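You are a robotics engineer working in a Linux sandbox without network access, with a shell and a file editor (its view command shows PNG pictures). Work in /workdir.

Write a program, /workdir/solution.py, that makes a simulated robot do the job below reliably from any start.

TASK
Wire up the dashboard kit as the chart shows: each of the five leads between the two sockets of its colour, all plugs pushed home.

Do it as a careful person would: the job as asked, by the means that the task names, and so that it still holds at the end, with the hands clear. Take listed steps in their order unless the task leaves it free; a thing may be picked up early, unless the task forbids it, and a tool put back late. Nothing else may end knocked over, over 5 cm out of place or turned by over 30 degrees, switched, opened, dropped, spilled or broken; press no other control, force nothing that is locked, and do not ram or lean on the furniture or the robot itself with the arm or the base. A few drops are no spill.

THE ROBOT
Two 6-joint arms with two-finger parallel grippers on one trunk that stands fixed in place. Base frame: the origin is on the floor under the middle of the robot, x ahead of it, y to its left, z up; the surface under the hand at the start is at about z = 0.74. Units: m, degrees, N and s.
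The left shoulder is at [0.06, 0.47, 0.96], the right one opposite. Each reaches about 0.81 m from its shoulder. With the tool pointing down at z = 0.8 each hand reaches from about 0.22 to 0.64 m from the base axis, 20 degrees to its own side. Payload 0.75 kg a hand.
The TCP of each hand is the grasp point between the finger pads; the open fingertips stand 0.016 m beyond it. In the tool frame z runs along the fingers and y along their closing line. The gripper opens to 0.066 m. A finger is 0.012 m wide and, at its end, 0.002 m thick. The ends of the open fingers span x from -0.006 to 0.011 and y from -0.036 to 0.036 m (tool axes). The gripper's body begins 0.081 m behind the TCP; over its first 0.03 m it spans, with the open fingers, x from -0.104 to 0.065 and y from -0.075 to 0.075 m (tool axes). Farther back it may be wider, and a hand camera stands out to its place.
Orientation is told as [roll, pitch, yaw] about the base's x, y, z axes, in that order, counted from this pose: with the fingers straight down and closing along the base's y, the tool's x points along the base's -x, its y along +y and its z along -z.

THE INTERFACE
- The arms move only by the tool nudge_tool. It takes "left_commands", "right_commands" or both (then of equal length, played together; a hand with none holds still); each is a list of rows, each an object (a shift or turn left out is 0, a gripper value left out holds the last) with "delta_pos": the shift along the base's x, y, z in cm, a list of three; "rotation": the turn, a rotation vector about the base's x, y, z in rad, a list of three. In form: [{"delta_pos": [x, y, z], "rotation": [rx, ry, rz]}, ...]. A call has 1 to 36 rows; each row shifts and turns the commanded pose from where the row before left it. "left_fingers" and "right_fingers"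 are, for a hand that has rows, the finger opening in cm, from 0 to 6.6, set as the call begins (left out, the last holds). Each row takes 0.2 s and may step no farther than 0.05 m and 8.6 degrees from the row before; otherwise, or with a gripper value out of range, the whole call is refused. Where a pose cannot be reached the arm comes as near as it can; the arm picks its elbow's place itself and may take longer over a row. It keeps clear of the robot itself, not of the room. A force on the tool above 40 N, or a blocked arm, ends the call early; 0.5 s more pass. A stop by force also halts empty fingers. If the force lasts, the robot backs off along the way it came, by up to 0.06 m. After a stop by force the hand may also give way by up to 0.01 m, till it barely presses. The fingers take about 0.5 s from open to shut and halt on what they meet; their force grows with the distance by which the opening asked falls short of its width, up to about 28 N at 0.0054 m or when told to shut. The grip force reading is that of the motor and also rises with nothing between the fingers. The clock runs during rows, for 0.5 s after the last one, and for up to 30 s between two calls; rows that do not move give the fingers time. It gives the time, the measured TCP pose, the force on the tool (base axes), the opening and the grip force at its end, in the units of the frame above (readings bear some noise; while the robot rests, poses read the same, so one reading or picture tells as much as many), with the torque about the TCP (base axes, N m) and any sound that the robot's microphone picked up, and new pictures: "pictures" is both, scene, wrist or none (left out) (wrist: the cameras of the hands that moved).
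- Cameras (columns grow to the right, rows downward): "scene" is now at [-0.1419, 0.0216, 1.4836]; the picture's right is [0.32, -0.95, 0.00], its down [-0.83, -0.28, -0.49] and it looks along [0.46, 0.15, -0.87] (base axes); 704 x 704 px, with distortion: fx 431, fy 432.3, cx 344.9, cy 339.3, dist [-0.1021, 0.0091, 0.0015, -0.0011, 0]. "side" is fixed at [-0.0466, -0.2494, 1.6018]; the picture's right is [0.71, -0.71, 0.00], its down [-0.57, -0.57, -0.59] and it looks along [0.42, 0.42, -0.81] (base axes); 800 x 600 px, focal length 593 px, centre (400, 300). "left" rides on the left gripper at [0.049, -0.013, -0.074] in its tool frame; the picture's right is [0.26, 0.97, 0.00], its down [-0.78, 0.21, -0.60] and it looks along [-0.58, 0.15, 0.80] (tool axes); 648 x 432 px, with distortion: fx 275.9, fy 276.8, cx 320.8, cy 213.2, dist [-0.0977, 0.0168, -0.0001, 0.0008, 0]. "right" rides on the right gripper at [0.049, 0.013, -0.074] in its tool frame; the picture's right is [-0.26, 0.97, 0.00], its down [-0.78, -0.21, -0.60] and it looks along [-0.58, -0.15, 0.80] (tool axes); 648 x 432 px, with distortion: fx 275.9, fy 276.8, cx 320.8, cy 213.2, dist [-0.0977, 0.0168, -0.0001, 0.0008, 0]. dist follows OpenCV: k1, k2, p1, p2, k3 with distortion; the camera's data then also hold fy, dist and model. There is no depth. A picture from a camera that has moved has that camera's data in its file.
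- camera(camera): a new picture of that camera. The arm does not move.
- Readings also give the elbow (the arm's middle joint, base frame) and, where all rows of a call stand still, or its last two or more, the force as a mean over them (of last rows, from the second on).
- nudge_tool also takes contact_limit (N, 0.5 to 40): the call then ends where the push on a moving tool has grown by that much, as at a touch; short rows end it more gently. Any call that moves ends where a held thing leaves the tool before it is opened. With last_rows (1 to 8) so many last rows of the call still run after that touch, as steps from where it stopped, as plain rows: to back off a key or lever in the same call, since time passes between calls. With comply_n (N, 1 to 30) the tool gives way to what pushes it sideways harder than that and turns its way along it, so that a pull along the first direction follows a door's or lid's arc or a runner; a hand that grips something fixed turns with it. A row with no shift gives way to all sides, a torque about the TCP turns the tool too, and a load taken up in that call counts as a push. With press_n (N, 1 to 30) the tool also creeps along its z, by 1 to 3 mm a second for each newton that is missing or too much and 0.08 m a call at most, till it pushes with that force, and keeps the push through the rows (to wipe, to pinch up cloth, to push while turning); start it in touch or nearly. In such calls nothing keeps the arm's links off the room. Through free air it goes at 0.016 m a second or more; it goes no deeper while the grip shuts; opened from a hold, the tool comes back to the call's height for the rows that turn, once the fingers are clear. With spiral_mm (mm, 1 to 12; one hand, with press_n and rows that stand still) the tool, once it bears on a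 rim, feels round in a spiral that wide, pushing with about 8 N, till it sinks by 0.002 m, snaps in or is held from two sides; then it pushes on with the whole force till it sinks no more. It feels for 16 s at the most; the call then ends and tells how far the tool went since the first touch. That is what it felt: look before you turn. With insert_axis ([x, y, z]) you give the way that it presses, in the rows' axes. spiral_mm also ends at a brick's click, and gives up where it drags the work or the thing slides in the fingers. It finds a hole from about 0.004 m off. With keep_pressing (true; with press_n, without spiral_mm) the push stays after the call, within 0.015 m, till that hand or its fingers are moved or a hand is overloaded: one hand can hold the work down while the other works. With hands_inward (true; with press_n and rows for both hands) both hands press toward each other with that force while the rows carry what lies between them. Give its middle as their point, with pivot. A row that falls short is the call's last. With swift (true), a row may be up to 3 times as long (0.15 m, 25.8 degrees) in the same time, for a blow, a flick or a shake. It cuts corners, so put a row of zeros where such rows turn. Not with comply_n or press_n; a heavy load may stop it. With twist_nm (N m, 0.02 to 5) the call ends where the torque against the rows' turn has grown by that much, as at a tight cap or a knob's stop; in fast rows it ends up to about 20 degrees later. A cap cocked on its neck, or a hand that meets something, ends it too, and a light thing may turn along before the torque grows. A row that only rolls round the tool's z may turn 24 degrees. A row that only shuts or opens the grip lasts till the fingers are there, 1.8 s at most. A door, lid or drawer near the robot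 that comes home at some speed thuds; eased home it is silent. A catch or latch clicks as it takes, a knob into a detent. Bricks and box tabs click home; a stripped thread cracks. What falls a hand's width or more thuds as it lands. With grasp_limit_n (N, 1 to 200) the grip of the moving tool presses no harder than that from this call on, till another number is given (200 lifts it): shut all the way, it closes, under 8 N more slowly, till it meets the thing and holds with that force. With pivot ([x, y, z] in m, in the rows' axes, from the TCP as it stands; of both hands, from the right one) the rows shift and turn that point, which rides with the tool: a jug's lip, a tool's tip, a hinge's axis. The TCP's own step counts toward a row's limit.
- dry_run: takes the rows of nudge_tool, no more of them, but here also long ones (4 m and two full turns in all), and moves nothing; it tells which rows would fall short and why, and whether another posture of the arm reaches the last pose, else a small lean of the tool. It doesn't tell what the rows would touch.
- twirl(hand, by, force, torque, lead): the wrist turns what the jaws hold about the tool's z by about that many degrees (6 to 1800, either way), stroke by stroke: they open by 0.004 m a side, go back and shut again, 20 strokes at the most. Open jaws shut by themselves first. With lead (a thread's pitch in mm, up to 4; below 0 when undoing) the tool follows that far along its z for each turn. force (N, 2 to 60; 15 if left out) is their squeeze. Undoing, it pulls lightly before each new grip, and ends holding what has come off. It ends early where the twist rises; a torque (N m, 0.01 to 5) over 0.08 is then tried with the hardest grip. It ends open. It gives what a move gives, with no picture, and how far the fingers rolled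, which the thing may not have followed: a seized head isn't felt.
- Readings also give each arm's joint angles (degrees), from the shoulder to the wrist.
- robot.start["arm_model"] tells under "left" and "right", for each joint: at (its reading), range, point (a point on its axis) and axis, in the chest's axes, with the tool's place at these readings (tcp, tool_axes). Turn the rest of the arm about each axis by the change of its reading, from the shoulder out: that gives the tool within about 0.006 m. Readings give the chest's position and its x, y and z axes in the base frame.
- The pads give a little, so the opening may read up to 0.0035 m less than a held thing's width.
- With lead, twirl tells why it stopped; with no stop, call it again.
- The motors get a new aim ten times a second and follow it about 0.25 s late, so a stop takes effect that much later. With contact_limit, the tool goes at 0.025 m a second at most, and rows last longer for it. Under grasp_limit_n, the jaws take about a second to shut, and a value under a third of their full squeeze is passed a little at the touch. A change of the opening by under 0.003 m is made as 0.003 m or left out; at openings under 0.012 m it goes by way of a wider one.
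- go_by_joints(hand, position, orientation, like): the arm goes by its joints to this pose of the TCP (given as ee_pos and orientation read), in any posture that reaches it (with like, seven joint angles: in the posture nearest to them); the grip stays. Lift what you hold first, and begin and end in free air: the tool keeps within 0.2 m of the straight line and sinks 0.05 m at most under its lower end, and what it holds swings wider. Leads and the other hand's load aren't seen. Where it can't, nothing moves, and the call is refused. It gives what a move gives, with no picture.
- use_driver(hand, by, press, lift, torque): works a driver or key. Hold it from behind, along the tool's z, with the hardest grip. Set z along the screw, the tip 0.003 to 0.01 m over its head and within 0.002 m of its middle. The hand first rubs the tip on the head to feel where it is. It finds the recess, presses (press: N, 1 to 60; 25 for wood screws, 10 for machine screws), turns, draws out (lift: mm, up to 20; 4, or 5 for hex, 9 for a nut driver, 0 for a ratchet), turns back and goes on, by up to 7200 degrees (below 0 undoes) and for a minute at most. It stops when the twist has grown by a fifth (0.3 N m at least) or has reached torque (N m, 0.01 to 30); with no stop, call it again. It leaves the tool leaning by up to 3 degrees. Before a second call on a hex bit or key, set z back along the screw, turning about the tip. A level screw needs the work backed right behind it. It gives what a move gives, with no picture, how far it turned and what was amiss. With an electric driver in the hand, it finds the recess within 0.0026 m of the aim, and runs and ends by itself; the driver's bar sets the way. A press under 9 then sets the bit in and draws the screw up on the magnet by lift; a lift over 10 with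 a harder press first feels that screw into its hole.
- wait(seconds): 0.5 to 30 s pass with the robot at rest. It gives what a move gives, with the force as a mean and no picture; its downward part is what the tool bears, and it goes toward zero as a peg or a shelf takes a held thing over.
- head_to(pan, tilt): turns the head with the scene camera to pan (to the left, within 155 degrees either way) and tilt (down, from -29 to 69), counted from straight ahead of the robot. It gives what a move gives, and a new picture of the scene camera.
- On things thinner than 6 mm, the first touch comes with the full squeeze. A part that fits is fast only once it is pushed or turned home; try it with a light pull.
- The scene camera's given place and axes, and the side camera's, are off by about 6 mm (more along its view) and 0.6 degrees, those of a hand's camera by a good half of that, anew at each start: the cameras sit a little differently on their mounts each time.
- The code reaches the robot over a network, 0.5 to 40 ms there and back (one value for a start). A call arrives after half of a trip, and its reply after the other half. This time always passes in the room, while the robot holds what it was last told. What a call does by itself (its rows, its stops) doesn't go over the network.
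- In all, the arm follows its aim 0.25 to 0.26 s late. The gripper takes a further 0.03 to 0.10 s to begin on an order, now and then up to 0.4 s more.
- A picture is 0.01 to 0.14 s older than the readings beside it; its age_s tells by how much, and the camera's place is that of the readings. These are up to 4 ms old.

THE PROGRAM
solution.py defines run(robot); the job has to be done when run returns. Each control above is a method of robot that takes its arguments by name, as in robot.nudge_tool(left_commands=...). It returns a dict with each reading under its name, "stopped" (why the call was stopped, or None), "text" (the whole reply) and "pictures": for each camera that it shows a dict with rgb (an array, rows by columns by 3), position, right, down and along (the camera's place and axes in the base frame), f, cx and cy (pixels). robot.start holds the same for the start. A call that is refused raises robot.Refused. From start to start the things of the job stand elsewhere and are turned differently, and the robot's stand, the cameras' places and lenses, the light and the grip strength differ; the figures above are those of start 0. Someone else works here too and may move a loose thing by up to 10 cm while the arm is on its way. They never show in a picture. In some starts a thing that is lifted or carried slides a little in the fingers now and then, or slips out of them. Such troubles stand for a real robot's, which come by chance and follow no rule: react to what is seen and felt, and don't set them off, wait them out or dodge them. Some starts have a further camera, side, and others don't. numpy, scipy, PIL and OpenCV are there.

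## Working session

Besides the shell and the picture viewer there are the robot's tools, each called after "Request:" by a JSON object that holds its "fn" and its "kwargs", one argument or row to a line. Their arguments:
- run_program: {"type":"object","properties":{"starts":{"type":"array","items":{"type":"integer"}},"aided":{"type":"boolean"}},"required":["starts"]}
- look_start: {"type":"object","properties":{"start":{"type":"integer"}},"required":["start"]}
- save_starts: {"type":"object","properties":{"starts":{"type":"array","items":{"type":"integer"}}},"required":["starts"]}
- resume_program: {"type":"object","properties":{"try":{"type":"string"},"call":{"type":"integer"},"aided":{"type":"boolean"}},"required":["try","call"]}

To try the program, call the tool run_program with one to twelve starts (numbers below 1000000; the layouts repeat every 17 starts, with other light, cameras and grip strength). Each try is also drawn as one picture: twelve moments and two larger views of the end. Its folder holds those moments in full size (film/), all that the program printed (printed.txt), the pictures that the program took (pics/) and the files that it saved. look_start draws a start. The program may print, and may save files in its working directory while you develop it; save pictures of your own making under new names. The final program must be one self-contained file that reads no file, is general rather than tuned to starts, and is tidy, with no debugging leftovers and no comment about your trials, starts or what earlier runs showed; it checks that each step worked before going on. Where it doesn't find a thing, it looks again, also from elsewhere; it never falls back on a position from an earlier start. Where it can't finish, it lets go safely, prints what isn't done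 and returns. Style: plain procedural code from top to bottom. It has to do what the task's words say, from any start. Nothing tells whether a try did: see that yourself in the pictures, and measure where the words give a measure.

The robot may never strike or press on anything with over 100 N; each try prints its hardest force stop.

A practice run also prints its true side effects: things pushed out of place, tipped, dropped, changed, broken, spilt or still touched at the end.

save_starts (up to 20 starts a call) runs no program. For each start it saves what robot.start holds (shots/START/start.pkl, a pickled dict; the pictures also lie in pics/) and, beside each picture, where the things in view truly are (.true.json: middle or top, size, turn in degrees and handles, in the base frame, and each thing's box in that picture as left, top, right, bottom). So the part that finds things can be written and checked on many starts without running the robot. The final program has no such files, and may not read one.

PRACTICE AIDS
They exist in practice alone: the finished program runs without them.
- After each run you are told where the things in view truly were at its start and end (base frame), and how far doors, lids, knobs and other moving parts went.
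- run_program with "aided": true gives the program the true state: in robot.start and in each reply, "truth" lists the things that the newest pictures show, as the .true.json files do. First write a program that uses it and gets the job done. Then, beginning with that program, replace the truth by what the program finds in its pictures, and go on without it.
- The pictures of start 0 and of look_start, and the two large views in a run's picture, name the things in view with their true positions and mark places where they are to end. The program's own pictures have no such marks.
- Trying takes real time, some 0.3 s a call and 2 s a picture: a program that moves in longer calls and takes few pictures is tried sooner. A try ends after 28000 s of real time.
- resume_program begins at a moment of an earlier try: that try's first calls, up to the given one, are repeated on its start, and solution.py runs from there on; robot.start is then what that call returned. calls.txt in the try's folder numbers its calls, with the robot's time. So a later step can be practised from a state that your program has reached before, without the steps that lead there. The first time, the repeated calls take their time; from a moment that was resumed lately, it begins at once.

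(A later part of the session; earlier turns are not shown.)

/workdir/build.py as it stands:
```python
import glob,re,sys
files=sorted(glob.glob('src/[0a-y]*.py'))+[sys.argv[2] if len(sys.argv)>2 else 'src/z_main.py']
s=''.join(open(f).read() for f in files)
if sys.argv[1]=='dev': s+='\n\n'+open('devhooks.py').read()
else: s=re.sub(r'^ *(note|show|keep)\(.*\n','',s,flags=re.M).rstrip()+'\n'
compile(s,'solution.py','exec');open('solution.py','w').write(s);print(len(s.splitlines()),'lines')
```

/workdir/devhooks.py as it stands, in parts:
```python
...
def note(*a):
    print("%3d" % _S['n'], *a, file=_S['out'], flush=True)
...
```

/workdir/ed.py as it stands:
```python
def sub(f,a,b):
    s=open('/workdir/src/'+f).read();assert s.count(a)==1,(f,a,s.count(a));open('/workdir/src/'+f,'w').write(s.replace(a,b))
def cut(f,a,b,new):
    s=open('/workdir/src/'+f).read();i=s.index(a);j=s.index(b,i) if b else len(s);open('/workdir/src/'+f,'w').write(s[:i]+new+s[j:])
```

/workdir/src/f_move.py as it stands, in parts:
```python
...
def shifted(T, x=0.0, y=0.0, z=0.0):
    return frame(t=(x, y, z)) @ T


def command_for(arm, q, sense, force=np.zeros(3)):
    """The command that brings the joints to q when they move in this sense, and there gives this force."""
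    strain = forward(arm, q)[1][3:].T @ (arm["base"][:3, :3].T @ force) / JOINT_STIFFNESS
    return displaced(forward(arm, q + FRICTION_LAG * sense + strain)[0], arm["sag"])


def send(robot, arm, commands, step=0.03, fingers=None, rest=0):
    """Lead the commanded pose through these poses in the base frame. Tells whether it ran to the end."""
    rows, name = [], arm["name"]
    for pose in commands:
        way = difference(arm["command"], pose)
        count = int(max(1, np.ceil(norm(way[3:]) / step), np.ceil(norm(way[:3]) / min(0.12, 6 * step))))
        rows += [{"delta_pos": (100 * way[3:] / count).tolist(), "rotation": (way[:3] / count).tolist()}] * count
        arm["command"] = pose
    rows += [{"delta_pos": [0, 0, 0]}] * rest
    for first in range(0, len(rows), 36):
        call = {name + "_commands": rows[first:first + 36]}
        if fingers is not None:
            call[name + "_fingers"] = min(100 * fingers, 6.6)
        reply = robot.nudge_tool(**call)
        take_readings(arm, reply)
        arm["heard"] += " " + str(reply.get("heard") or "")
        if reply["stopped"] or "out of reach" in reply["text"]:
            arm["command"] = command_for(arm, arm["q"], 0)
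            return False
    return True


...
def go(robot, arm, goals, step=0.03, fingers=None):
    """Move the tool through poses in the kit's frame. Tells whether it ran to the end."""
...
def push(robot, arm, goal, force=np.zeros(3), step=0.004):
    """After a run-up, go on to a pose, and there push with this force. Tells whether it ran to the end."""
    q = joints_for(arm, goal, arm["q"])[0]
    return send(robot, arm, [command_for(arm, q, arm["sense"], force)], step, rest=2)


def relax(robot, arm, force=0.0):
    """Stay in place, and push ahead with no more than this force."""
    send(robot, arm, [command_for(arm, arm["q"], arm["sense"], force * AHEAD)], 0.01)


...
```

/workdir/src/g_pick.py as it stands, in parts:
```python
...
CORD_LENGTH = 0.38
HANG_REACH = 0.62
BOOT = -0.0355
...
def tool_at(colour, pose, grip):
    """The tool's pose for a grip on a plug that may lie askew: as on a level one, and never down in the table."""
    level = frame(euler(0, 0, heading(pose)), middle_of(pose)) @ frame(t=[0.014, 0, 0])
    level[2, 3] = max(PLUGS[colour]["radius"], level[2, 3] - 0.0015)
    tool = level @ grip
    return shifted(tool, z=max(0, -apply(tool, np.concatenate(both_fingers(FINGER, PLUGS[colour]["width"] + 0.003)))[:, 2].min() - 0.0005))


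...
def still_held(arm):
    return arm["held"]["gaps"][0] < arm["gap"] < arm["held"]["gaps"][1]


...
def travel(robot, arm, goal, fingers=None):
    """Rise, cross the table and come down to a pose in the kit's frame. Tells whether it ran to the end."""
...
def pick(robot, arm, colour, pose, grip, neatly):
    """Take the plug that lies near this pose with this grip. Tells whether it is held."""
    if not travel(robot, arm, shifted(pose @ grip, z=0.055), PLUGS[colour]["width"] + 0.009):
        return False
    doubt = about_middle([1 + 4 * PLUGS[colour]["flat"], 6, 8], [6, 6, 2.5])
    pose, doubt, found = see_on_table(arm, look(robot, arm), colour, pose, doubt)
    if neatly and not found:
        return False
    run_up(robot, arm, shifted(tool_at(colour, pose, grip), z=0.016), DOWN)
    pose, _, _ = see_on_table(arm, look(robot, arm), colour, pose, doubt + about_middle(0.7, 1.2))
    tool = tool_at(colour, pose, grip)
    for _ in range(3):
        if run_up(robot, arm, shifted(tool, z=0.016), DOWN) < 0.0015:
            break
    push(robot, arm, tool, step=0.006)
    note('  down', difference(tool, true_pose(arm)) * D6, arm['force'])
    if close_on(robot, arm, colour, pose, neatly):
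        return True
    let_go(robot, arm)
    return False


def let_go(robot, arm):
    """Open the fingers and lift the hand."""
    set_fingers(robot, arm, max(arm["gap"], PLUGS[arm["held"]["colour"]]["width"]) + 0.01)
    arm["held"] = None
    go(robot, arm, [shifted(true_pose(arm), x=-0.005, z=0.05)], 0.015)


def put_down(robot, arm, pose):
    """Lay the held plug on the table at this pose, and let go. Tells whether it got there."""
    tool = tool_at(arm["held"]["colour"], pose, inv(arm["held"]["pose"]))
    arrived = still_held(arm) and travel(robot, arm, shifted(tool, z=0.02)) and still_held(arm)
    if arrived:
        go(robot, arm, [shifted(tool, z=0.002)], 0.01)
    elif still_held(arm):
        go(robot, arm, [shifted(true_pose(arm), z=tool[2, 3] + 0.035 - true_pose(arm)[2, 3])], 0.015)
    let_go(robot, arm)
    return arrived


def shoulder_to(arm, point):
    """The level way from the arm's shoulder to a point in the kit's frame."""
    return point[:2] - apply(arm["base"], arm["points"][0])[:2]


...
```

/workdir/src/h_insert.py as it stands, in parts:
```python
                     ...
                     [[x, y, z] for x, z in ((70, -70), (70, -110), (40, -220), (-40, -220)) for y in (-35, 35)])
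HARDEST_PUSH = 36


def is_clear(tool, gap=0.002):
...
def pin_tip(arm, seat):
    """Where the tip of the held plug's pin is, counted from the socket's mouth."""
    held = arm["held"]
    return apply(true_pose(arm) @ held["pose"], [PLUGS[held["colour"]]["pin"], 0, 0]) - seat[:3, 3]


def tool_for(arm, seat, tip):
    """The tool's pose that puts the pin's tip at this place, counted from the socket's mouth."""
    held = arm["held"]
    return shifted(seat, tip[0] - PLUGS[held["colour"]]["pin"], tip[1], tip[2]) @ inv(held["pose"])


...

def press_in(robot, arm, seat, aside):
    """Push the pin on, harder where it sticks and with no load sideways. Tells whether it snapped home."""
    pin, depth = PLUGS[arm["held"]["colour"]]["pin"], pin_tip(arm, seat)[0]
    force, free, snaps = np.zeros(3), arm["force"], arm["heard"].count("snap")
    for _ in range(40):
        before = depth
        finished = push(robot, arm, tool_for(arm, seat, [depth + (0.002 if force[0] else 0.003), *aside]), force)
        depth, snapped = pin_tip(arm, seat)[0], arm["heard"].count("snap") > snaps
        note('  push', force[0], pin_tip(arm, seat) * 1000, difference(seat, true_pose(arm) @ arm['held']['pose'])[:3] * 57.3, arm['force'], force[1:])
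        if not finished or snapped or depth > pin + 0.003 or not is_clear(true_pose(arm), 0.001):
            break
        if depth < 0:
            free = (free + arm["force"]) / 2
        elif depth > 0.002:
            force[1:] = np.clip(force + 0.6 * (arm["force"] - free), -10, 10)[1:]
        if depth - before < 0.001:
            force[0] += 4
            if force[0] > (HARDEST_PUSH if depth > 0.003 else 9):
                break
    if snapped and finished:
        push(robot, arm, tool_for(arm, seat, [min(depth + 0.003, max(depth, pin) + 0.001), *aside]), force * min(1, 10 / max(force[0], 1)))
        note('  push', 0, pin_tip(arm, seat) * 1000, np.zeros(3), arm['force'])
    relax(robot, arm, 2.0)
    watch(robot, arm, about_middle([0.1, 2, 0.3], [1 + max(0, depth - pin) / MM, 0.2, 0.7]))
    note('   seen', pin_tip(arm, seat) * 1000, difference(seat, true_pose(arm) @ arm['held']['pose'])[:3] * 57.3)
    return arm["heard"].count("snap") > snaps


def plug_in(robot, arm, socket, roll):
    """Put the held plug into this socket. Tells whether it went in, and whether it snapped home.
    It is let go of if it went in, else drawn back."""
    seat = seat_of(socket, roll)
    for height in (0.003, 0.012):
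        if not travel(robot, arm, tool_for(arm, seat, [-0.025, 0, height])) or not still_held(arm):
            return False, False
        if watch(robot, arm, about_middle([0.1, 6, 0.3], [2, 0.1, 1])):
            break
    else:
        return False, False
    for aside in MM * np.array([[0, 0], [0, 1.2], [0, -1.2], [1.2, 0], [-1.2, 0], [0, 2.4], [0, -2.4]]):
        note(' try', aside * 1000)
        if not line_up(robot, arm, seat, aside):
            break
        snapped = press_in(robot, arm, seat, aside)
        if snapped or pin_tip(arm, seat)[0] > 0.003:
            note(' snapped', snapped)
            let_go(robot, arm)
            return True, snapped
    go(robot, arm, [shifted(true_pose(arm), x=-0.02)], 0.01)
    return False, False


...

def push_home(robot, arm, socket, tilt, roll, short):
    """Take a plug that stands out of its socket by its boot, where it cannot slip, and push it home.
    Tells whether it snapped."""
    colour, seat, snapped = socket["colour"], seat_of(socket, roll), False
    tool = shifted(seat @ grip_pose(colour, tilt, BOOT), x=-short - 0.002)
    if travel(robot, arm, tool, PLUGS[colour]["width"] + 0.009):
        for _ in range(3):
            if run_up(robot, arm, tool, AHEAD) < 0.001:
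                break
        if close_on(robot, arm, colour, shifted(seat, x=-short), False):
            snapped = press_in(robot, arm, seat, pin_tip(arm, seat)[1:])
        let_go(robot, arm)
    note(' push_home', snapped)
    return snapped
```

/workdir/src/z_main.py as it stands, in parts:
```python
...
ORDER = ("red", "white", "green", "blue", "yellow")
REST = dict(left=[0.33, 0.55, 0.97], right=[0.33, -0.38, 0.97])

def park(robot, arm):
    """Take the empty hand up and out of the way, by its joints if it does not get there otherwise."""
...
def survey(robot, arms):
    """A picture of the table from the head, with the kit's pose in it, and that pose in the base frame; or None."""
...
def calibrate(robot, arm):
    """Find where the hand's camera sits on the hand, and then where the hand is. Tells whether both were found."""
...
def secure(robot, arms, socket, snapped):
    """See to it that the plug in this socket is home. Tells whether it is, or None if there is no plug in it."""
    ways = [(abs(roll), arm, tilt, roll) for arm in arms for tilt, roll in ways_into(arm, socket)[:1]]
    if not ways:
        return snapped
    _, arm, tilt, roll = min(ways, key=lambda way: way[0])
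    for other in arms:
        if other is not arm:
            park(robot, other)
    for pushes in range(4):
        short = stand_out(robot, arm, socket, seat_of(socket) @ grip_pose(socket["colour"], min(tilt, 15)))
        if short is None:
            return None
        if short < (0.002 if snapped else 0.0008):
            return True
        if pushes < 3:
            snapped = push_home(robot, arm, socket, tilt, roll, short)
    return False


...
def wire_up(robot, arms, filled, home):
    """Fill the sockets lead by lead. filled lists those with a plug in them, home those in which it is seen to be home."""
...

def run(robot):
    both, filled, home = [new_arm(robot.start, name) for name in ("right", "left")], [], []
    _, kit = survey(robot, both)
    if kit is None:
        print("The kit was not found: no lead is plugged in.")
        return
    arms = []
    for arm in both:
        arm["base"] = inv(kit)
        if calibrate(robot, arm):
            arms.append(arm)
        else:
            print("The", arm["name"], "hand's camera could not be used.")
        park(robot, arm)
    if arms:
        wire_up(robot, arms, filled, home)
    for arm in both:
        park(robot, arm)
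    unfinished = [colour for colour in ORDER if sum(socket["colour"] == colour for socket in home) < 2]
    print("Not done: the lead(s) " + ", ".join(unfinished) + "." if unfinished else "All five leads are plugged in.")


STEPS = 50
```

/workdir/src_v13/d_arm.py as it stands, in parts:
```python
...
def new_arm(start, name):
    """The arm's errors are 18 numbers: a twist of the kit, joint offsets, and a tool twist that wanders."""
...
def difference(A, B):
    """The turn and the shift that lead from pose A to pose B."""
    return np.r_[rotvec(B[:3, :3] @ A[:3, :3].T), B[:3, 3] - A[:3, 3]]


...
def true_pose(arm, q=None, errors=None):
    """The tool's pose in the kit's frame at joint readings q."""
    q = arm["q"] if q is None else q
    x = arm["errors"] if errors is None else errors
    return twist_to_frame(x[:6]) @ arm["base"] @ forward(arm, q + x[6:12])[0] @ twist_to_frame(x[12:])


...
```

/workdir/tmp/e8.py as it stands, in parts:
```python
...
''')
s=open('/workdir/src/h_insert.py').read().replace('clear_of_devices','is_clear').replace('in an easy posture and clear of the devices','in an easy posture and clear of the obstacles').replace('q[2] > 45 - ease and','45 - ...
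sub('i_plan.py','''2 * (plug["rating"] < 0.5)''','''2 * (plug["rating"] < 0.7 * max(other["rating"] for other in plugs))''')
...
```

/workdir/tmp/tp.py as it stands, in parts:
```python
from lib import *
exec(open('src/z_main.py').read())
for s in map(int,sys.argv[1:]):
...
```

```bash
cd /workdir && sed -n 28,118p runs/017_start242/out.txt | cut -c1-170
```

```text
 31   on table 0.73 [-0.1  4.2  4.3 -2.7  3.  -3.6] 3.5194370455734707
 33   run_up err [ 0.1 -0.8  0.   1.1  1.4 -0.9] [-1.3  0.   0.1  3.  -4.4 11.6]
 34   kit 0.41 [ 0.   0.2 -0.1  0.9  0.   0.5]
 34   on table 0.72 [-0.1 -0.7 -0.1 -0.7  0.3  1.1] 4.531776078373796
 36   run_up err [ 0.6  0.3 -0.2  1.3  0.7 -1. ] [-1.8 -0.2  0.2  2.2 -4.9 12.3]
 37   down [ 0.1 -0.1  0.2 -0.6 -0.3 -0.1] [ 0.3 -0.6  1.2]
 38   closed 0.0104 [ 0.  -4.2  0.  -0.6  0.   2.8]
 39   go left [-166.2 -244.2  502. ] err [ -1.    0.7   0.2   7.5 -10.4   0. ] [-4.4  7.3 -6.2]
 40   go left [ -67.1 -224.1  502. ] err [-0.3  0.3  0.1  2.4 -2.5 -0.8] [-6.4  8.3 -7. ]
 43   go left [-104.6   -6.1   72. ] err [-0.2 -0.4 -0.2 -8.1  7.9  8.5] [-3.9  2.5  1.2]
 44   go left [-53.1   0.   48.9] err [ 0.3  0.   0.3 -3.3  4.4 -1.1] [ 0.  -0.4  2.3]
 45   kit 0.57 [ 0.3 -0.2  0.6 -0.2  1.6  1.3]
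 45   held 0.51 [ 0.   0.7  1.5  1.   1.  -0.7]
 45  try [0. 0.]
 47   run_up err [-0.2 -0.1 -0.   0.1  0.  -0.4] [-0.8 -0.5 -0.1  3.  -4.7  8. ]
 48   kit 0.66 [-0.  -0.3 -0.1  0.   0.4  0.1]
 48   held 0.49 [ 0.  -0.2  0.  -0.2  0.  -0. ]
 48   lined [-4.   0.4 -0. ] [-0.3 -0.6 -0. ]
 49   push 0.0 [-1.5 -0.9 -1.2] [ 0.1  0.  -0.1] [-4.8  3.5  0.3] [0. 0.]
 50   push 0.0 [ 1.5 -0.3 -0.7] [ 0.1  0.  -0.1] [-5.2  3.6  1.7] [0. 0.]
 51   push 0.0 [ 2.9  0.9 -2.2] [0.1 0.5 0.3] [-7.1  5.1  2.2] [0. 0.]
 52   push 0.0 [ 3.3  0.8 -2.2] [0.2 0.6 0.1] [-8.1  5.2  1.8] [0.9 1. ]
 53   push 4.0 [ 4.5  1.  -2.1] [ 0.3  0.5 -0.1] [-7.7  1.4  1.7] [1.9 1.7]
 54   push 4.0 [ 4.7  1.  -2.1] [0.3 0.5 0.1] [-9.   1.8  0.4] [0.5 2.3]
 55   push 8.0 [ 5.6  0.9 -2.2] [0.2 0.3 0.4] [-12.1   2.    1. ] [-0.5  2.2]
 56   push 12.0 [ 6.3  0.7 -2.2] [0.3 0.7 0.4] [-18.2   8.1  -0.6] [-1.5  2.5]
 57   push 16.0 [ 6.6  0.7 -2.2] [0.4 0.7 0.3] [-18.2   3.5  -0.7] [1.2 1.7]
 58 TEXT heard: snap
 58   push 20.0 [ 9.3  0.8 -1.8] [ 0.4  0.2 -0. ] [-17.5   1.7  -1.5] [1.1 1. ]
 59   push 0 [ 9.5  0.9 -1.8] [0. 0. 0.] [-17.2   6.5   2.9]
 61   kit 0.68 [-0.  -0.3  0.1  0.1 -0.2 -0.2]
 61   held 0.54 [-0.  -0.2 -0.1 -0.7 -0.1  0.6]
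 61    seen [ 8.9  0.8 -1.1] [0.5 0.3 0.4]
 61  snapped True
 63   go left [-24.1   0.3  95.1] err [ 0.1  0.1 -0.3 -0.3 -3.1  0.2] [-0.6  0.3 -2.6]
 64   go left [-23.9   0.   84.2] err [-0.3  0.   0.  -0.4  0.1 -1.1] [-4.7  3.3  1. ]
 65   kit 0.73 [-0.3 -0.2 -0.3 -1.2 -1.2  1. ]
 65   in socket 0.70 red 0.0 [ 0.   0.6 -0.8 -1.5 -0.   0. ]
 65 RESULT True
 67 SURVEY ['red -94 -186 -20 (1.10)']
 67 PLUG red [ -93.8 -185.8] -0.137 left 20 0 None
 68   go left [-109.4 -180.1   73.4] err [ 0.3  0.4 -0.2 -1.9  1.7 -2.1] [-4.2  6.2  0.4]
 69   kit 0.53 [ 0.2  0.  -0.   0.   1.5 -0.9]
 69   on table 0.70 [-0.   6.3  0.1 -5.3  0.1 -1. ] 6.840693905896165
 71   run_up err [-0.2 -0.3 -0.   2.3  1.3 -1.3] [-0.7 -0.4  0.1  3.4 -5.  11. ]
 72   kit 0.36 [0.  0.1 0.  0.8 0.1 0.2]
 72   on table 0.71 [-0.2 -0.8  0.1 -0.4  0.1 -0.1] 6.5887235200059715
 74   run_up err [ 0.3 -0.2 -0.1 -0.5  1.5 -0.2] [-1.  -0.2  0.2  3.7 -6.2 11.1]
 76   run_up err [-0.2  0.   0.   1.5 -0.6  0.7] [-0.9 -0.3  0.2  2.6 -5.8 10.7]
 78   run_up err [ 0.1 -0.1  0.1 -0.1  0.1  0.6] [-0.9 -0.2  0.1  2.6 -5.9 10.2]
 79   down [ 0.1 -0.   0.1 -1.2  0.6 -0.1] [ 0.8 -1.1  5.6]
 80   closed 0.0107 [ 0.  -5.5  0.  -1.2  0.   1.3]
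 81   go left [ -53.9 -137.    47. ] err [ 0.2  0.1  0.2  0.3 -0.5 -0.3] [ 0.  -1.1  2.5]
 82   kit 0.57 [ 0.2 -0.1  0.2 -0.  -0.4 -0.2]
 82   held 0.48 [ 0.   0.4  1.5  1.3  0.6 -1.5]
 82  try [0. 0.]
 84   run_up err [-0.4  0.   0.1  1.1 -1.2  0.4] [-1.1 -0.6 -0.1  2.8 -6.7 12.2]
 85   kit 0.59 [-0.1  0.1 -0.1 -0.1 -0.1  0. ]
 85   held 0.52 [-0.  -0.2  0.1  0.2  0.1 -0.2]
 85   lined [-2.8 -1.2  0.2] [-0.5 -0.1  0.2]
 87   run_up err [ 0.1 -0.1 -0.1 -0.4 -1.1 -0.3] [-1.2 -0.5 -0.1  3.1 -6.  12.4]
 88   kit 0.59 [ 0.1  0.  -0.  -0.   0.2  0.2]
 88   held 0.55 [-0.  -0.2  0.1  0.1  0.1 -0.1]
 88   lined [-4.3 -0.8 -0.1] [ 0.1 -0.2 -0. ]
 90   run_up err [ 0.  -0.2  0.   0.5  0.3  1.1] [-1.2 -0.4 -0.1  2.7 -6.2 11.6]
 91   kit 0.60 [ 0.   0.  -0.   0.  -0.3 -0. ]
 91   held 0.48 [-0.   0.   0.1  0.1  0.1 -0.1]
 91   lined [-3.3  0.1  1.1] [-0.  -0.1  0.1]
 93   run_up err [-0.1 -0.1 -0.3 -0.7 -0.2  0.4] [-1.2 -0.3  0.1  3.2 -6.1 11.3]
 94   kit 0.59 [-0.   0.   0.1 -0.2  0.2 -0.2]
 94   held 0.52 [-0.  -0.  -0.   0.  -0.  -0.1]
 94   lined [-4.8 -0.2  0.2] [-0.1 -0.1 -0.2]
 95   push 0.0 [-2.2  0.4 -0.3] [0.1 0.4 0.3] [-2.9  2.9  1. ] [0. 0.]
 96   push 0.0 [ 0.2  0.2 -0.5] [-0.   0.3  0.2] [-4.3  5.1  0.5] [0. 0.]
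 97   push 0.0 [ 1.  -0.8 -0.4] [-0.1  0.4  0.2] [-7.7  7.   1.4] [0. 0.]
 98   push 4.0 [ 2.9  0.6 -1.8] [0.2 0.7 0.3] [-9.5  7.4  1.3] [0. 0.]
 99   push 4.0 [ 3.1  0.7 -1.8] [0.2 0.7 0.3] [-9.6  4.2  1.3] [1.6 0. ]
100   push 8.0 [ 4.1  0.7 -1.7] [0.3 0.7 0.2] [-9.1  1.9  1.7] [1.3 0.1]
101   push 8.0 [ 4.6  0.6 -1.7] [0.3 0.7 0.2] [-14.5   9.    1.8] [-0.4  0.3]
102   push 12.0 [ 5.1  0.5 -1.6] [0.4 0.7 0. ] [-16.1   6.4   1.1] [2.1 0.7]
103   push 16.0 [ 6.1  0.6 -1.7] [0.4 0.6 0.1] [-20.3   7.3   1.2] [3.1 0.6]
104   push 16.0 [ 6.3  0.7 -1.8] [0.4 0.6 0.1] [-16.5  -1.7   2.7] [4.6 0.5]
105   push 20.0 [ 7.4  0.8 -1.6] [ 0.6  0.5 -0.2] [-19.2   3.8  -0.6] [0.8 1.4]
106   push 20.0 [ 7.9  0.7 -1.6] [ 0.6  0.4 -0.2] [-19.9   6.5   0.4] [0.2 0.3]
107 TEXT heard: snap
107   push 24.0 [ 9.8  0.5 -1.6] [ 0.4  0.3 -0.3] [-20.9   3.   -0.1] [ 1.2 -0.2]
108   push 0 [10.   0.7 -1.4] [0. 0. 0.] [-15.    7.3   1.2]
110   kit 0.64 [-0.1  0.  -0.   0.2 -0.1 -0. ]
110   held 0.45 [-0.   0.5 -0.1 -0.5 -0.   0.1]
110    seen [ 9.6  0.8 -1.3] [0.1 0.9 0.3]
110  snapped True
```

```bash
cd /workdir && cat pushes.py; python pushes.py red runs/017* | cut -c1-220 | head -80; grep -h "in socket" runs/013*/out.txt runs/017*/out.txt | awk '{print $5,$6}' | sort | uniq -c
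```

```text
import sys,re,numpy as np
col=sys.argv[1]
for run in sys.argv[2:]:
    cur=None;line=''
    for l in open(run+'/out.txt'):
        if 'PLUG' in l: cur=l.split()[2];line='%s %s:'%(run[-8:],' '.join(l.split()[-4:]));f0=None
        if cur and col in(cur,'all') and '  push ' in l and 'push_home' not in l:
            v=[float(x) for x in re.findall(r'-?\d+\.?\d*',l)]
            f=np.array(v[8:11]);f0=f if f0 is None else f0
            if v[1] or abs(f-f0).max()>3: line+=' %.0f:%d/%d,%d,%d'%(v[2],v[1],*(f-f0).round())
        if cur and col in(cur,'all'):
            if 'heard' in l: line+=' SNAP'
            if 'STOP' in l: line+=' STOP'
            if ' seen' in l: line+=' seen'+l.split('seen')[1].split(']')[0]+']'
            if 'RESULT' in l: print(cur,line);cur=None
red start108 0 [ -50. -150.]: 3:0/-4,1,2 4:0/-7,2,4 5:0/-5,-1,0 6:4/-10,2,0 6:8/-12,1,0 7:12/-10,-2,-2 8:12/-11,0,0 SNAP 9:12/-11,-1,1 10:0/-10,-1,1 seen [9.4 0.  0.6]
red start108 left 20 0 None: 2:0/-5,4,2 3:4/-2,-4,0 4:8/-6,-1,0 5:12/-16,8,1 6:16/-13,-2,0 6:20/-20,5,-1 8:24/-19,-2,0 SNAP 10:24/-22,2,0 10:0/-12,3,1 seen [ 9.2  0.5 -0.6]
red start210 0 [ -50. -150.]: 1:0/-3,0,2 2:4/-5,0,2 3:8/-8,0,2 3:8/-10,2,2 4:12/-12,-2,2 5:12/-18,4,1 5:16/-15,-1,3 6:20/-22,3,-2 SNAP 9:24/-19,0,-3 9:0/-15,3,2 seen [ 8.7 -0.1  1. ]
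red start210 left 20 0 None: 2:4/-1,-4,2 3:8/-3,-6,-1 seen [ 2.7 -0.   0.7] 1:0/-4,2,3 2:0/-6,3,4 3:4/0,-7,4 3:8/-5,-3,0 4:12/-12,6,-1 4:16/-15,0,-2 5:20/-20,4,2 8:24/-16,-5,-2 SNAP 10:24/-24,3,2 10:0/-12,3,3 seen [ 9.4 
red start213 20 0 [-50. -7.]: 1:4/2,-5,0 2:8/-5,-2,-2 seen [ 1.3 -1.4  0.6] 3:0/-3,3,1 4:0/-3,6,2 5:4/-6,2,-1 5:4/-6,-1,0 5:8/-8,1,-1 7:12/-10,3,1 8:12/-6,-4,-1 SNAP 10:12/-8,1,-1 10:0/-9,4,-2 seen [9.5 0.3 0.1]
red start213 left 20 0 None: 2:0/-3,2,2 2:0/-6,3,5 4:4/-6,0,2 4:4/-10,3,2 5:8/-12,-2,-2 5:12/-13,1,2 6:16/-17,2,0 7:20/-19,2,-2 8:20/-18,1,-1 SNAP 10:24/-18,-1,-2 10:0/-15,4,4 seen [ 8.7 -0.2  1.4]
red start215 20 0 [-50. -47.]: 2:0/-4,3,1 3:0/-5,2,2 4:4/-4,-1,-1 5:8/-6,-3,0 6:8/-10,4,0 7:8/-7,-2,1 SNAP 10:12/-12,3,-2 10:0/-12,3,0 seen [ 9.4 -0.1  0.8]
red start215 left 20 0 None: 2:0/-5,2,3 4:4/-3,-3,1 5:8/-8,1,2 5:8/-12,3,0 6:12/-17,2,0 7:16/-19,3,0 SNAP 9:20/-18,0,-2 10:0/-13,0,1 seen [ 9.3 -0.1  0.1]
red start229 20 0 [-50. -7.]: 2:0/-8,5,0 3:0/-9,6,1 4:4/-10,3,1 5:8/-12,3,1 5:12/-13,1,2 6:16/-20,4,0 8:16/-16,2,-2 SNAP 10:16/-18,3,-1 11:0/-16,3,2 seen [9.9 0.  0. ]
red start229 left 20 0 None: 3:0/-4,3,2 4:0/-4,2,2 5:0/-6,1,1 6:4/-6,1,1 7:8/-8,1,-2 SNAP 10:12/-7,0,-3 10:0/-14,3,2 seen [ 9.6  0.1 -0.1]
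red start242 0 [ -95. -200.]: 3:0/-3,2,2 4:4/-3,-2,1 5:4/-4,-2,0 6:8/-7,-2,1 6:12/-13,5,-1 7:16/-13,0,-1 SNAP 9:20/-13,-2,-2 10:0/-12,3,3 seen [ 8.9  0.8 -1.1]
red start242 left 20 0 None: 1:0/-5,4,0 3:4/-7,4,0 3:4/-7,1,0 4:8/-6,-1,1 5:8/-12,6,1 5:12/-13,4,0 6:16/-17,4,0 6:16/-14,-5,2 7:20/-16,1,-2 8:20/-17,4,-1 SNAP 10:24/-18,0,-1 10:0/-12,4,0 seen [ 9.6  0.8 -1.3]
     23 blue 0.093
     23 blue 0.193
     23 green -0.047
     23 green -0.232
     23 red -0.137
     23 red 0.0
     22 white -0.292
     22 white -0.397
     23 yellow 0.253
     23 yellow 0.353
```

```bash
cd /workdir && python - <<'E'
import re,glob,collections,numpy as np
d=collections.defaultdict(list)
for f in sorted(glob.glob('runs/01[237]*/out.txt')):
    for l in open(f):
        if 'in socket' in l:
            p=l.split(); v=[float(x) for x in re.findall(r'-?\d+\.?\d*',l.split('[')[1])]
            d[p[4],p[5]].append(-v[3])
for k,v in sorted(d.items()): print(k,' '.join('%.1f'%x for x in sorted(v)))
E
ls runs/017_start242; cat runs/017_start242/printed.txt | head
```

```text
('blue', '0.093') 0.0 0.0 0.1 0.1 0.1 0.1 0.2 0.2 0.2 0.2 0.3 0.3 0.3 0.3 0.3 0.3 0.3 0.3 0.3 0.4 0.4 0.4 0.5 0.5 0.5 0.6 1.0
('blue', '0.193') 0.0 0.1 0.1 0.1 0.1 0.1 0.1 0.2 0.2 0.2 0.2 0.2 0.2 0.2 0.2 0.2 0.2 0.3 0.3 0.3 0.3 0.3 0.3 0.5 0.6 0.8 1.1
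('green', '-0.047') -0.5 -0.5 -0.4 -0.4 -0.4 -0.4 -0.4 -0.4 -0.3 -0.2 -0.2 -0.2 -0.2 -0.2 -0.1 -0.1 -0.1 -0.1 -0.1 -0.1 0.0 -0.0 0.0 0.0 -0.0 0.0 0.4
('green', '-0.232') -0.2 0.0 0.0 -0.0 -0.0 0.0 0.0 -0.0 0.1 0.1 0.1 0.1 0.1 0.2 0.2 0.2 0.2 0.2 0.2 0.3 0.3 0.3 0.4 0.4 0.8 0.8 1.0
('red', '-0.137') -0.2 -0.1 -0.1 -0.1 0.0 -0.0 0.1 0.1 0.1 0.1 0.1 0.2 0.2 0.2 0.2 0.2 0.3 0.3 0.3 0.4 0.5 0.6 0.6 0.7 0.7 0.7 0.7
('red', '0.0') -0.1 0.0 0.1 0.1 0.1 0.2 0.2 0.4 0.4 0.4 0.4 0.4 0.5 0.6 0.6 0.7 0.8 0.8 0.8 0.9 0.9 1.0 1.0 1.1 1.1 1.5 1.7
('white', '-0.292') 0.2 0.2 0.2 0.2 0.3 0.3 0.3 0.3 0.3 0.3 0.3 0.3 0.3 0.3 0.3 0.3 0.4 0.4 0.4 0.4 0.4 0.4 0.5 0.5 0.5 0.6
('white', '-0.397') -0.1 0.0 -0.0 -0.0 0.0 -0.0 0.0 0.0 -0.0 0.1 0.1 0.1 0.1 0.1 0.1 0.1 0.1 0.1 0.2 0.2 0.2 0.3 0.6 0.6 0.7 0.9
('yellow', '0.253') -0.2 -0.1 -0.1 0.0 -0.0 -0.0 0.0 0.1 0.1 0.1 0.1 0.2 0.3 0.3 0.3 0.3 0.3 0.3 0.3 0.4 0.4 0.4 0.4 0.5 0.5 0.5 0.7 3.0
('yellow', '0.353') -0.5 -0.3 -0.2 -0.2 -0.2 -0.2 -0.2 -0.2 -0.2 -0.1 -0.1 0.0 -0.0 0.1 0.1 0.1 0.3 0.3 0.3 0.3 0.4 0.4 0.6 0.6 0.6 0.6 0.8
calls.txt
film
film.png
keep.pkl
out.txt
pics
printed.txt
solution.py
v0016.jpg
v0019.jpg
v0031.jpg
v0034.jpg
v0045.jpg
v0048.jpg
v0061.jpg
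v0065s0.jpg
v0069.jpg
v0072.jpg
v0082.jpg
v0085.jpg
v0088.jpg
v0091.jpg
v0094.jpg
v0110.jpg
v0114s-137.jpg
v0118.jpg
v0121.jpg
v0133.jpg
v0136.jpg
v0139.jpg
v0142.jpg
v0164.jpg
v0168s-292.jpg
v0172.jpg
v0175.jpg
v0181.jpg
v0184.jpg
v0187.jpg
v0190.jpg
v0213.jpg
v0217s-397.jpg
v0221.jpg
v0224.jpg
v0238.jpg
v0241.jpg
v0258.jpg
v0261.jpg
v0274.jpg
v0277.jpg
v0280.jpg
v0297.jpg
v0301s-47.jpg
v0305.jpg
v0308.jpg
v0314.jpg
v0317.jpg
v0320.jpg
v0323.jpg
v0330.jpg
v0333.jpg
v0336.jpg
v0351.jpg
v0355s-232.jpg
v0359.jpg
v0362.jpg
v0370.jpg
v0373.jpg
v0376.jpg
v0379.jpg
v0391.jpg
v0395s93.jpg
v0399.jpg
v0402.jpg
v0408.jpg
v0411.jpg
v0414.jpg
v0417.jpg
v0427.jpg
v0431s193.jpg
v0435.jpg
v0438.jpg
v0450.jpg
v0453.jpg
v0465.jpg
v0468.jpg
v0479.jpg
v0482.jpg
v0485.jpg
v0488.jpg
v0491.jpg
v0505.jpg
v0509s353.jpg
v0513.jpg
v0516.jpg
v0522.jpg
v0525.jpg
v0537.jpg
v0541s253.jpg
v0544s-397.jpg
v0546s-292.jpg
v0548s-232.jpg
v0551s-137.jpg
v0553s-47.jpg
v0555s0.jpg
v0557s93.jpg
v0559s193.jpg
v0561s253.jpg
v0563s353.jpg
All five leads are plugged in.
```

```bash
cd /workdir && cp -r src src_v17 && cat > tmp/e18.py <<'E'
from ed import *
sub('src/f_move.py','''        if reply["stopped"] or "out of reach" in reply["text"]:
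''','''        lack = difference(command_for(arm, arm["q"], arm["sense"]), arm["command"])
        if reply["stopped"] or ("out of reach" in reply["text"] and norm(lack * [0.2, 0.2, 0.2, 1, 1, 1]) > 0.025):
''')
sub('src/g_pick.py','HANG_REACH = 0.62','HANG_REACH = 0.615')
sub('src/h_insert.py','HARDEST_PUSH = 36\n','HARDEST_PUSH = 36\nFIRM_PUSH = 24\n')
sub('src/h_insert.py','def press_in(robot, arm, seat, aside):','def press_in(robot, arm, seat, aside, limit=HARDEST_PUSH):')
sub('src/h_insert.py','(HARDEST_PUSH if depth > 0.003 else 9)','(limit if depth > 0.003 else 9)')
cut('src/h_insert.py','    if snapped and finished:\n','    relax(robot, arm, 2.0)','''    force *= FIRM_PUSH / max(force[0], FIRM_PUSH)
    for _ in range(3 if snapped and finished else 0):
        before = depth
        finished = push(robot, arm, tool_for(arm, seat, [min(depth + 0.003, max(depth, pin) + 0.001), *aside]), force)
        depth = pin_tip(arm, seat)[0]
        note('  push', force[0], pin_tip(arm, seat) * 1000, np.zeros(3), arm['force'])
        if not finished or depth - before < 0.0005 or depth > pin + 0.001:
            break
''')
sub('src/h_insert.py','[[0, 0], [0, 1.2], [0, -1.2], [1.2, 0], [-1.2, 0], [0, 2.4], [0, -2.4]]','[[0, 0.5], [0, 1.5], [0, -0.7], [1.2, 0.5], [-1.2, 0.5], [0, 2.7], [0, -1.9]]')
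sub('src/h_insert.py','def push_home(robot, arm, socket, tilt, roll, short):','def push_home(robot, arm, socket, tilt, roll, short, limit):')
sub('src/h_insert.py','press_in(robot, arm, seat, pin_tip(arm, seat)[1:])','press_in(robot, arm, seat, pin_tip(arm, seat)[1:], limit)')
cut('src/z_main.py','        if short < (0.002 if snapped else 0.0008):','    return False\n\n\ndef work_on','''        snapped = snapped and short < 0.002
        if short < 0.0009 or (snapped and pushes):
            return True
        if pushes < 3:
            snapped |= push_home(robot, arm, socket, tilt, roll, short, FIRM_PUSH if snapped else HARDEST_PUSH)
''')
s=open('src/z_main.py').read()
i=s.index('def run(robot):')
s=s[:i]+'''def get_ready(robot, arms):
    """Find the kit and calibrate the hands. Returns the arms that can work."""
    _, kit = survey(robot, arms)
    if kit is None:
        print("The kit was not found.")
        return []
    ready = []
    for arm in arms:
        arm["base"] = inv(kit)
        if calibrate(robot, arm):
            ready.append(arm)
        else:
            print("The", arm["name"], "hand's camera could not be used.")
        park(robot, arm)
    return ready


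def run(robot):
    arms, filled, home = [new_arm(robot.start, name) for name in ("right", "left")], [], []
    try:
        ready = get_ready(robot, arms)
        if ready:
            wire_up(robot, ready, filled, home)
    except (robot.Refused, np.linalg.LinAlgError) as error:
        print("The work was broken off:", error)
        for arm in arms:
            arm["command"] = command_for(arm, arm["q"], 0)
            if arm["held"]:
                give_up(robot, arm)
    for arm in arms:
        park(robot, arm)
    unfinished = [colour for colour in ORDER if sum(socket["colour"] == colour for socket in home) < 2]
    print("Not done: the lead(s) " + ", ".join(unfinished) + "." if unfinished else "All five leads are plugged in.")
'''
s=s.replace('REST = dict(','STEPS = 50\nREST = dict(')
open('src/z_main.py','w').write(s)
cut('src/g_pick.py','def put_down(','def shoulder_to','''def give_up(robot, arm):
    """Let go of a plug where it is; one that is high up over the table is lowered first."""
    here = true_pose(arm)
    if still_held(arm) and here[2, 3] > 0.06:
        go(robot, arm, [shifted(here, x=min(0, -0.07 - here[0, 3]), z=0.05 - here[2, 3])], 0.015)
    let_go(robot, arm)


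def put_down(robot, arm, pose):
    """Lay the held plug on the table at this pose, and let go. Tells whether it got there."""
    tool = tool_at(arm["held"]["colour"], pose, inv(arm["held"]["pose"]))
    if not (still_held(arm) and travel(robot, arm, shifted(tool, z=0.02)) and still_held(arm)):
        give_up(robot, arm)
        return False
    go(robot, arm, [shifted(tool, z=0.002)], 0.01)
    let_go(robot, arm)
    return True


''')
E
cat ed.py; PYTHONPATH=. python tmp/e18.py && diff -r src_v17 src | head -150
```

```text
def sub(f,a,b):
    s=open('/workdir/src/'+f).read();assert s.count(a)==1,(f,a,s.count(a));open('/workdir/src/'+f,'w').write(s.replace(a,b))
def cut(f,a,b,new):
    s=open('/workdir/src/'+f).read();i=s.index(a);j=s.index(b,i) if b else len(s);open('/workdir/src/'+f,'w').write(s[:i]+new+s[j:])Traceback (most recent call last):
  File "/workdir/tmp/e18.py", line 2, in <module>
    sub('src/f_move.py','''        if reply["stopped"] or "out of reach" in reply["text"]:
    ~~~^^^^^^^^^^^^^^^^^^^^^^^^^^^^^^^^^^^^^^^^^^^^^^^^^^^^^^^^^^^^^^^^^^^^^^^^^^^^^^^^^^^
    ''','''        lack = difference(command_for(arm, arm["q"], arm["sense"]), arm["command"])
    ^^^^^^^^^^^^^^^^^^^^^^^^^^^^^^^^^^^^^^^^^^^^^^^^^^^^^^^^^^^^^^^^^^^^^^^^^^^^^^^^^^^^^^^^^^
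            if reply["stopped"] or ("out of reach" in reply["text"] and norm(lack * [0.2, 0.2, 0.2, 1, 1, 1]) > 0.025):
            ^^^^^^^^^^^^^^^^^^^^^^^^^^^^^^^^^^^^^^^^^^^^^^^^^^^^^^^^^^^^^^^^^^^^^^^^^^^^^^^^^^^^^^^^^^^^^^^^^^^^^^^^^^^
    ''')
    ^^^^
  File "/workdir/ed.py", line 2, in sub
    s=open('/workdir/src/'+f).read();assert s.count(a)==1,(f,a,s.count(a));open('/workdir/src/'+f,'w').write(s.replace(a,b))
      ~~~~^^^^^^^^^^^^^^^^^^^
FileNotFoundError: [Errno 2] No such file or directory: '/workdir/src/src/f_move.py'
```

```bash
cd /workdir && sed -i "s#sub('src/#sub('#; s#cut('src/#cut('#" tmp/e18.py && PYTHONPATH=. python tmp/e18.py && diff -r src_v17 src | grep -c . && cat >> tmp/force_hook.py <<'E'

_stand_out = stand_out
_forced = set()
def stand_out(robot, arm, socket, tool):
    short = _stand_out(robot, arm, socket, tool)
    if short is not None and socket['y'] not in _forced:
        _forced.add(socket['y']); return max(short, 0.00095)
    return short
E
python build.py dev && cat tmp/force_hook.py >> solution.py && tail -12 solution.py && cat summ.py
```

```text
130
1398 lines
def snap(robot):
    for cam in ('side',):
        p = robot.r.camera(camera=cam)['pictures'][cam]; _S['n'] += 1
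        cv2.imwrite("s%04d%s.jpg" % (_S['n'], cam), np.asarray(p['rgb'])[:, :, ::-1])

_stand_out = stand_out
_forced = set()
def stand_out(robot, arm, socket, tool):
    short = _stand_out(robot, arm, socket, tool)
    if short is not None and socket['y'] not in _forced:
        _forced.add(socket['y']); return max(short, 0.00095)
    return short
import sys,re
for run in sys.argv[1:]:
    out=[];cur=None
    for l in open(run+'/out.txt'):
        w=l.split()
        if len(w)<2: continue
        if w[1] in('PLUG','MOVE'):
            v=re.findall(r'-?\d+\.?\d*',l)
            cur='%s:%s%s'%(w[0],w[2][0],('%d'%(float(v[3])*1000) if w[1]=='PLUG' else '>'))+('L' if 'left' in l else 'R');tries=0;fm=0;snap=False
        elif w[1]=='RESULT' and cur:
            out.append(cur+('/%d'%fm if fm else '')+('x%d'%tries if tries>1 else '')+('' if 'True' in l else ' **FAIL**'));cur=None
        elif cur:
            if w[1]=='try':tries+=1
            if w[1]=='push':fm=max(fm,float(w[2]))
            if w[1]=='STOP':cur+='!' if 'force' in l else '!(%s)'%l[10:70]
            if w[1]=='push_home':cur+='(home %s)'%w[2]
            if w[1]=='TEXT' and 'snap' not in l:cur+='{%s}'%l.split('TEXT')[1].strip()[:40]
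        elif w[1] in ('STOP','NOTE','FINAL'): out.append(l.strip()[:150])
    print(run[5:],' '.join(out))
```

Request:
{"fn": "run_program", "kwargs": {
  "starts": [242,210,201]
}}

```text
start 242: the program ran to its end; ended at 1064 s after 765 calls; force stops 1, the hardest at 40 N; side effects: none; picture: runs/018_start242/film.png
truly, at the start (base frame, m): yellow patch lead middle [0.269, 0.291, 0.744]; yellow lead plug middle [0.398, 0.295, 0.746], turned -111.0 degrees; yellow lead plug middle [0.361, 0.202, 0.746], turned -110.0 degrees; blue patch lead middle [0.296, 0.53, 0.743]; blue lead plug middle [0.417, 0.567, 0.746], turned -96.0 degrees; blue lead plug middle [0.406, 0.468, 0.746], turned -96.0 degrees; green patch lead middle [0.303, 0.219, 0.743]; green lead plug middle [0.431, 0.211, 0.746], turned -117.0 degrees; green lead plug middle [0.386, 0.121, 0.746], turned -117.0 degrees; red patch lead middle [0.302, -0.221, 0.743]; red lead plug middle [0.376, -0.118, 0.746], turned -59.0 degrees; red lead plug middle [0.427, -0.204, 0.746], turned -59.0 degrees; white patch lead middle [0.316, 0.001, 0.743]; white lead plug middle [0.437, 0.038, 0.747], turned -96.0 degrees; white lead plug middle [0.426, -0.061, 0.747], turned -96.0 degrees
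truly, at the end (base frame, m): yellow patch lead middle [0.37, 0.5, 0.766]; yellow lead plug middle [0.486, 0.453, 0.772], turned 90.0 degrees; yellow lead plug middle [0.486, 0.553, 0.772], turned -90.0 degrees; blue patch lead middle [0.37, 0.345, 0.753]; blue lead plug middle [0.483, 0.393, 0.772], turned -90.0 degrees; blue lead plug middle [0.483, 0.293, 0.772], turned -90.0 degrees; green patch lead middle [0.376, 0.054, 0.764]; green lead plug middle [0.486, -0.032, 0.772], turned 89.0 degrees; green lead plug middle [0.486, 0.153, 0.772], turned -90.0 degrees; red patch lead middle [0.371, 0.146, 0.757]; red lead plug middle [0.483, 0.201, 0.773], turned -92.0 degrees; red lead plug middle [0.483, 0.064, 0.772], turned -93.0 degrees; white patch lead middle [0.383, -0.15, 0.771]; white lead plug middle [0.494, -0.197, 0.772], turned 90.0 degrees; white lead plug middle [0.494, -0.092, 0.772], turned -90.0 degrees
All five leads are plugged in.

start 210: the program ran to its end; ended at 995 s after 729 calls; force stops 0; side effects: none; picture: runs/018_start210/film.png
truly, at the start (base frame, m): yellow patch lead middle [0.266, 0.215, 0.744]; yellow lead plug middle [0.371, 0.288, 0.746], turned -78.0 degrees; yellow lead plug middle [0.392, 0.191, 0.746], turned -78.0 degrees; blue patch lead middle [0.265, 0.498, 0.743]; blue lead plug middle [0.379, 0.551, 0.746], turned -88.0 degrees; blue lead plug middle [0.383, 0.451, 0.746], turned -88.0 degrees; green patch lead middle [0.298, 0.285, 0.743]; green lead plug middle [0.417, 0.333, 0.746], turned -91.0 degrees; green lead plug middle [0.416, 0.233, 0.746], turned -91.0 degrees; red patch lead middle [0.323, -0.235, 0.743]; red lead plug middle [0.398, -0.133, 0.746], turned -60.0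 degrees; red lead plug middle [0.449, -0.22, 0.746], turned -60.0 degrees; white patch lead middle [0.295, 0.033, 0.743]; white lead plug middle [0.405, 0.095, 0.747], turned -84.0 degrees; white lead plug middle [0.416, -0.004, 0.747], turned -84.0 degrees
truly, at the end (base frame, m): yellow patch lead middle [0.369, 0.506, 0.754]; yellow lead plug middle [0.486, 0.553, 0.772], turned -90.0 degrees; yellow lead plug middle [0.486, 0.453, 0.771], turned -90.0 degrees; blue patch lead middle [0.369, 0.341, 0.754]; blue lead plug middle [0.483, 0.393, 0.771], turned -90.0 degrees; blue lead plug middle [0.483, 0.293, 0.772], turned -90.0 degrees; green patch lead middle [0.374, 0.06, 0.755]; green lead plug middle [0.486, 0.153, 0.772], turned -90.0 degrees; green lead plug middle [0.486, -0.032, 0.772], turned -90.0 degrees; red patch lead middle [0.37, 0.132, 0.754]; red lead plug middle [0.484, 0.2, 0.772], turned -90.0 degrees; red lead plug middle [0.484, 0.063, 0.772], turned -90.0 degrees; white patch lead middle [0.383, -0.151, 0.771]; white lead plug middle [0.494, -0.197, 0.772], turned 91.0 degrees; white lead plug middle [0.494, -0.092, 0.772], turned -90.0 degrees
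All five leads are plugged in.

start 201: the program ran to its end; ended at 963 s after 698 calls; force stops 0; side effects: none; picture: runs/018_start201/film.png
truly, at the start (base frame, m): yellow patch lead middle [0.291, 0.32, 0.743]; yellow lead plug middle [0.404, 0.382, 0.746], turned -84.0 degrees; yellow lead plug middle [0.414, 0.283, 0.746], turned -84.0 degrees; blue patch lead middle [0.285, 0.548, 0.743]; blue lead plug middle [0.411, 0.565, 0.746], turned -105.0 degrees; blue lead plug middle [0.384, 0.468, 0.746], turned -105.0 degrees; green patch lead middle [0.294, 0.163, 0.743]; green lead plug middle [0.4, 0.235, 0.746], turned -79.0 degrees; green lead plug middle [0.42, 0.137, 0.746], turned -79.0 degrees; red patch lead middle [0.281, -0.171, 0.743]; red lead plug middle [0.372, -0.082, 0.746], turned -69.0 degrees; red lead plug middle [0.408, -0.176, 0.746], turned -69.0 degrees; white patch lead middle [0.293, 0.002, 0.743]; white lead plug middle [0.395, 0.077, 0.747], turned -77.0 degrees; white lead plug middle [0.418, -0.02, 0.747], turned -77.0 degrees
truly, at the end (base frame, m): yellow patch lead middle [0.369, 0.507, 0.755]; yellow lead plug middle [0.486, 0.553, 0.772], turned -90.0 degrees; yellow lead plug middle [0.486, 0.453, 0.772], turned -90.0 degrees; blue patch lead middle [0.372, 0.331, 0.759]; blue lead plug middle [0.483, 0.393, 0.772], turned -91.0 degrees; blue lead plug middle [0.483, 0.293, 0.772], turned -89.0 degrees; green patch lead middle [0.375, 0.07, 0.755]; green lead plug middle [0.486, 0.153, 0.772], turned -90.0 degrees; green lead plug middle [0.486, -0.032, 0.772], turned -91.0 degrees; red patch lead middle [0.378, 0.123, 0.772]; red lead plug middle [0.484, 0.063, 0.772], turned -90.0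 degrees; red lead plug middle [0.484, 0.199, 0.771], turned 90.0 degrees; white patch lead middle [0.384, -0.152, 0.772]; white lead plug middle [0.494, -0.197, 0.772], turned 92.0 degrees; white lead plug middle [0.494, -0.092, 0.772], turned -90.0 degrees
All five leads are plugged in.
```

```bash
cd /workdir && python summ.py runs/018* && for r in runs/018*; do echo $r; grep -h "in socket\|push_home\|STOP" $r/out.txt | awk '/in socket/{printf "%s %s:%s ", $5,$6,$(NF-2)} /push_home/{printf "> "} /STOP/{printf "STOP@%s ",$1} END{print ""}'; done
```

```text
018_start201 14:r>R 31:r-137L(home False)/24 90:r0L(home False)/24 144:w-292R(home False)/24 214:w-397R(home False)/24 274:g-47L(home False)/24 336:g-232R(home False)/24 400:b93L(home False)/24x4 490:b193L(home False)/24 545:y>L 560:y353L(home False)/24 617:y253L(home False)/24
018_start210 14:r>R 29:r0L(home False)/28 93:r-137L(home False)/28 162:w-292R(home False)/24 226:w-397R(home False)/24 293:g-47L(home False)/24 360:g-232R(home False)/24 419:b93L(home False)/24 480:b193L(home False)/24x3 562:y353L(home False)/24 624:y253L(home False)/24
018_start242 14:r>R 29:r0L(home False)/24 91:r>L 106:r-137L(home False)/24 166:w-292R(home False)/24 244:w-397R(home False)/24 310:g-47L(home False)/24 373:g-232R(home False)/24 433:b93L(home False)/24 486:b193L(home False)/24 544:y>L 559:y>L 574:y353L!(home True)/32 647:y>L 662:y253L(home False)/24
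runs/018_start201
red -0.137:-0.2 > red -0.137:-0.2 red 0.0:-0. > red 0.0:-0.2 white -0.292:0.1 > white -0.292:0. white -0.397:-0. > white -0.397:-0.6 green -0.047:-0.2 > green -0.047:-0.3 green -0.232:-0.1 > green -0.232:0.1 blue 0.093:-0.3 > blue 0.093:-1. blue 0.193:-0.2 > blue 0.193:-0.2 yellow 0.353:-0.1 > yellow 0.353:-0.1 yellow 0.253:-0.1 > yellow 0.253:-0.1 white -0.397:0.1 white -0.292:-0.3 green -0.232:0.1 red -0.137:-0.1 green -0.047:-0.2 red 0.0:-0.2 blue 0.093:-0.5 blue 0.193:-0. yellow 0.253:-0.1 yellow 0.353:-0.1 
runs/018_start210
red 0.0:0. > red 0.0:-0. red -0.137:-0. > red -0.137:-0.2 white -0.292:0.1 > white -0.292:0.2 white -0.397:0.1 > white -0.397:0.2 green -0.047:0. > green -0.047:-0.2 green -0.232:0.1 > green -0.232:-0.1 blue 0.093:-0.3 > blue 0.093:-0.3 blue 0.193:-0.2 > blue 0.193:-1.2 yellow 0.353:-0. > yellow 0.353:-0.1 yellow 0.253:0.1 > yellow 0.253:0. white -0.397:0.2 white -0.292:0.1 green -0.232:0. red -0.137:-0.1 green -0.047:-0.1 red 0.0:-0. blue 0.093:-0.4 blue 0.193:-1.1 > blue 0.193:-1.2 yellow 0.253:0. yellow 0.353:-0.1 
runs/018_start242
red 0.0:-0.1 > red 0.0:-0.1 red -0.137:-0.1 > red -0.137:-0.3 white -0.292:0.1 > white -0.292:0.2 white -0.397:-0.6 > white -0.397:-0.5 green -0.047:-0.2 > green -0.047:-0.3 green -0.232:-0.1 > green -0.232:0.2 blue 0.093:-0.3 > blue 0.093:-0.3 blue 0.193:-0.3 > blue 0.193:-0.3 STOP@617 yellow 0.353:-0.4 > yellow 0.353:-0.1 yellow 0.253:0. > yellow 0.253:-0.1 white -0.397:0.1 white -0.292:0.1 green -0.232:0. red -0.137:-0.1 green -0.047:-0.2 red 0.0:0. blue 0.093:-0.3 blue 0.193:-1.2 > blue 0.193:-0.3 yellow 0.253:-0. yellow 0.353:-0.1 
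```

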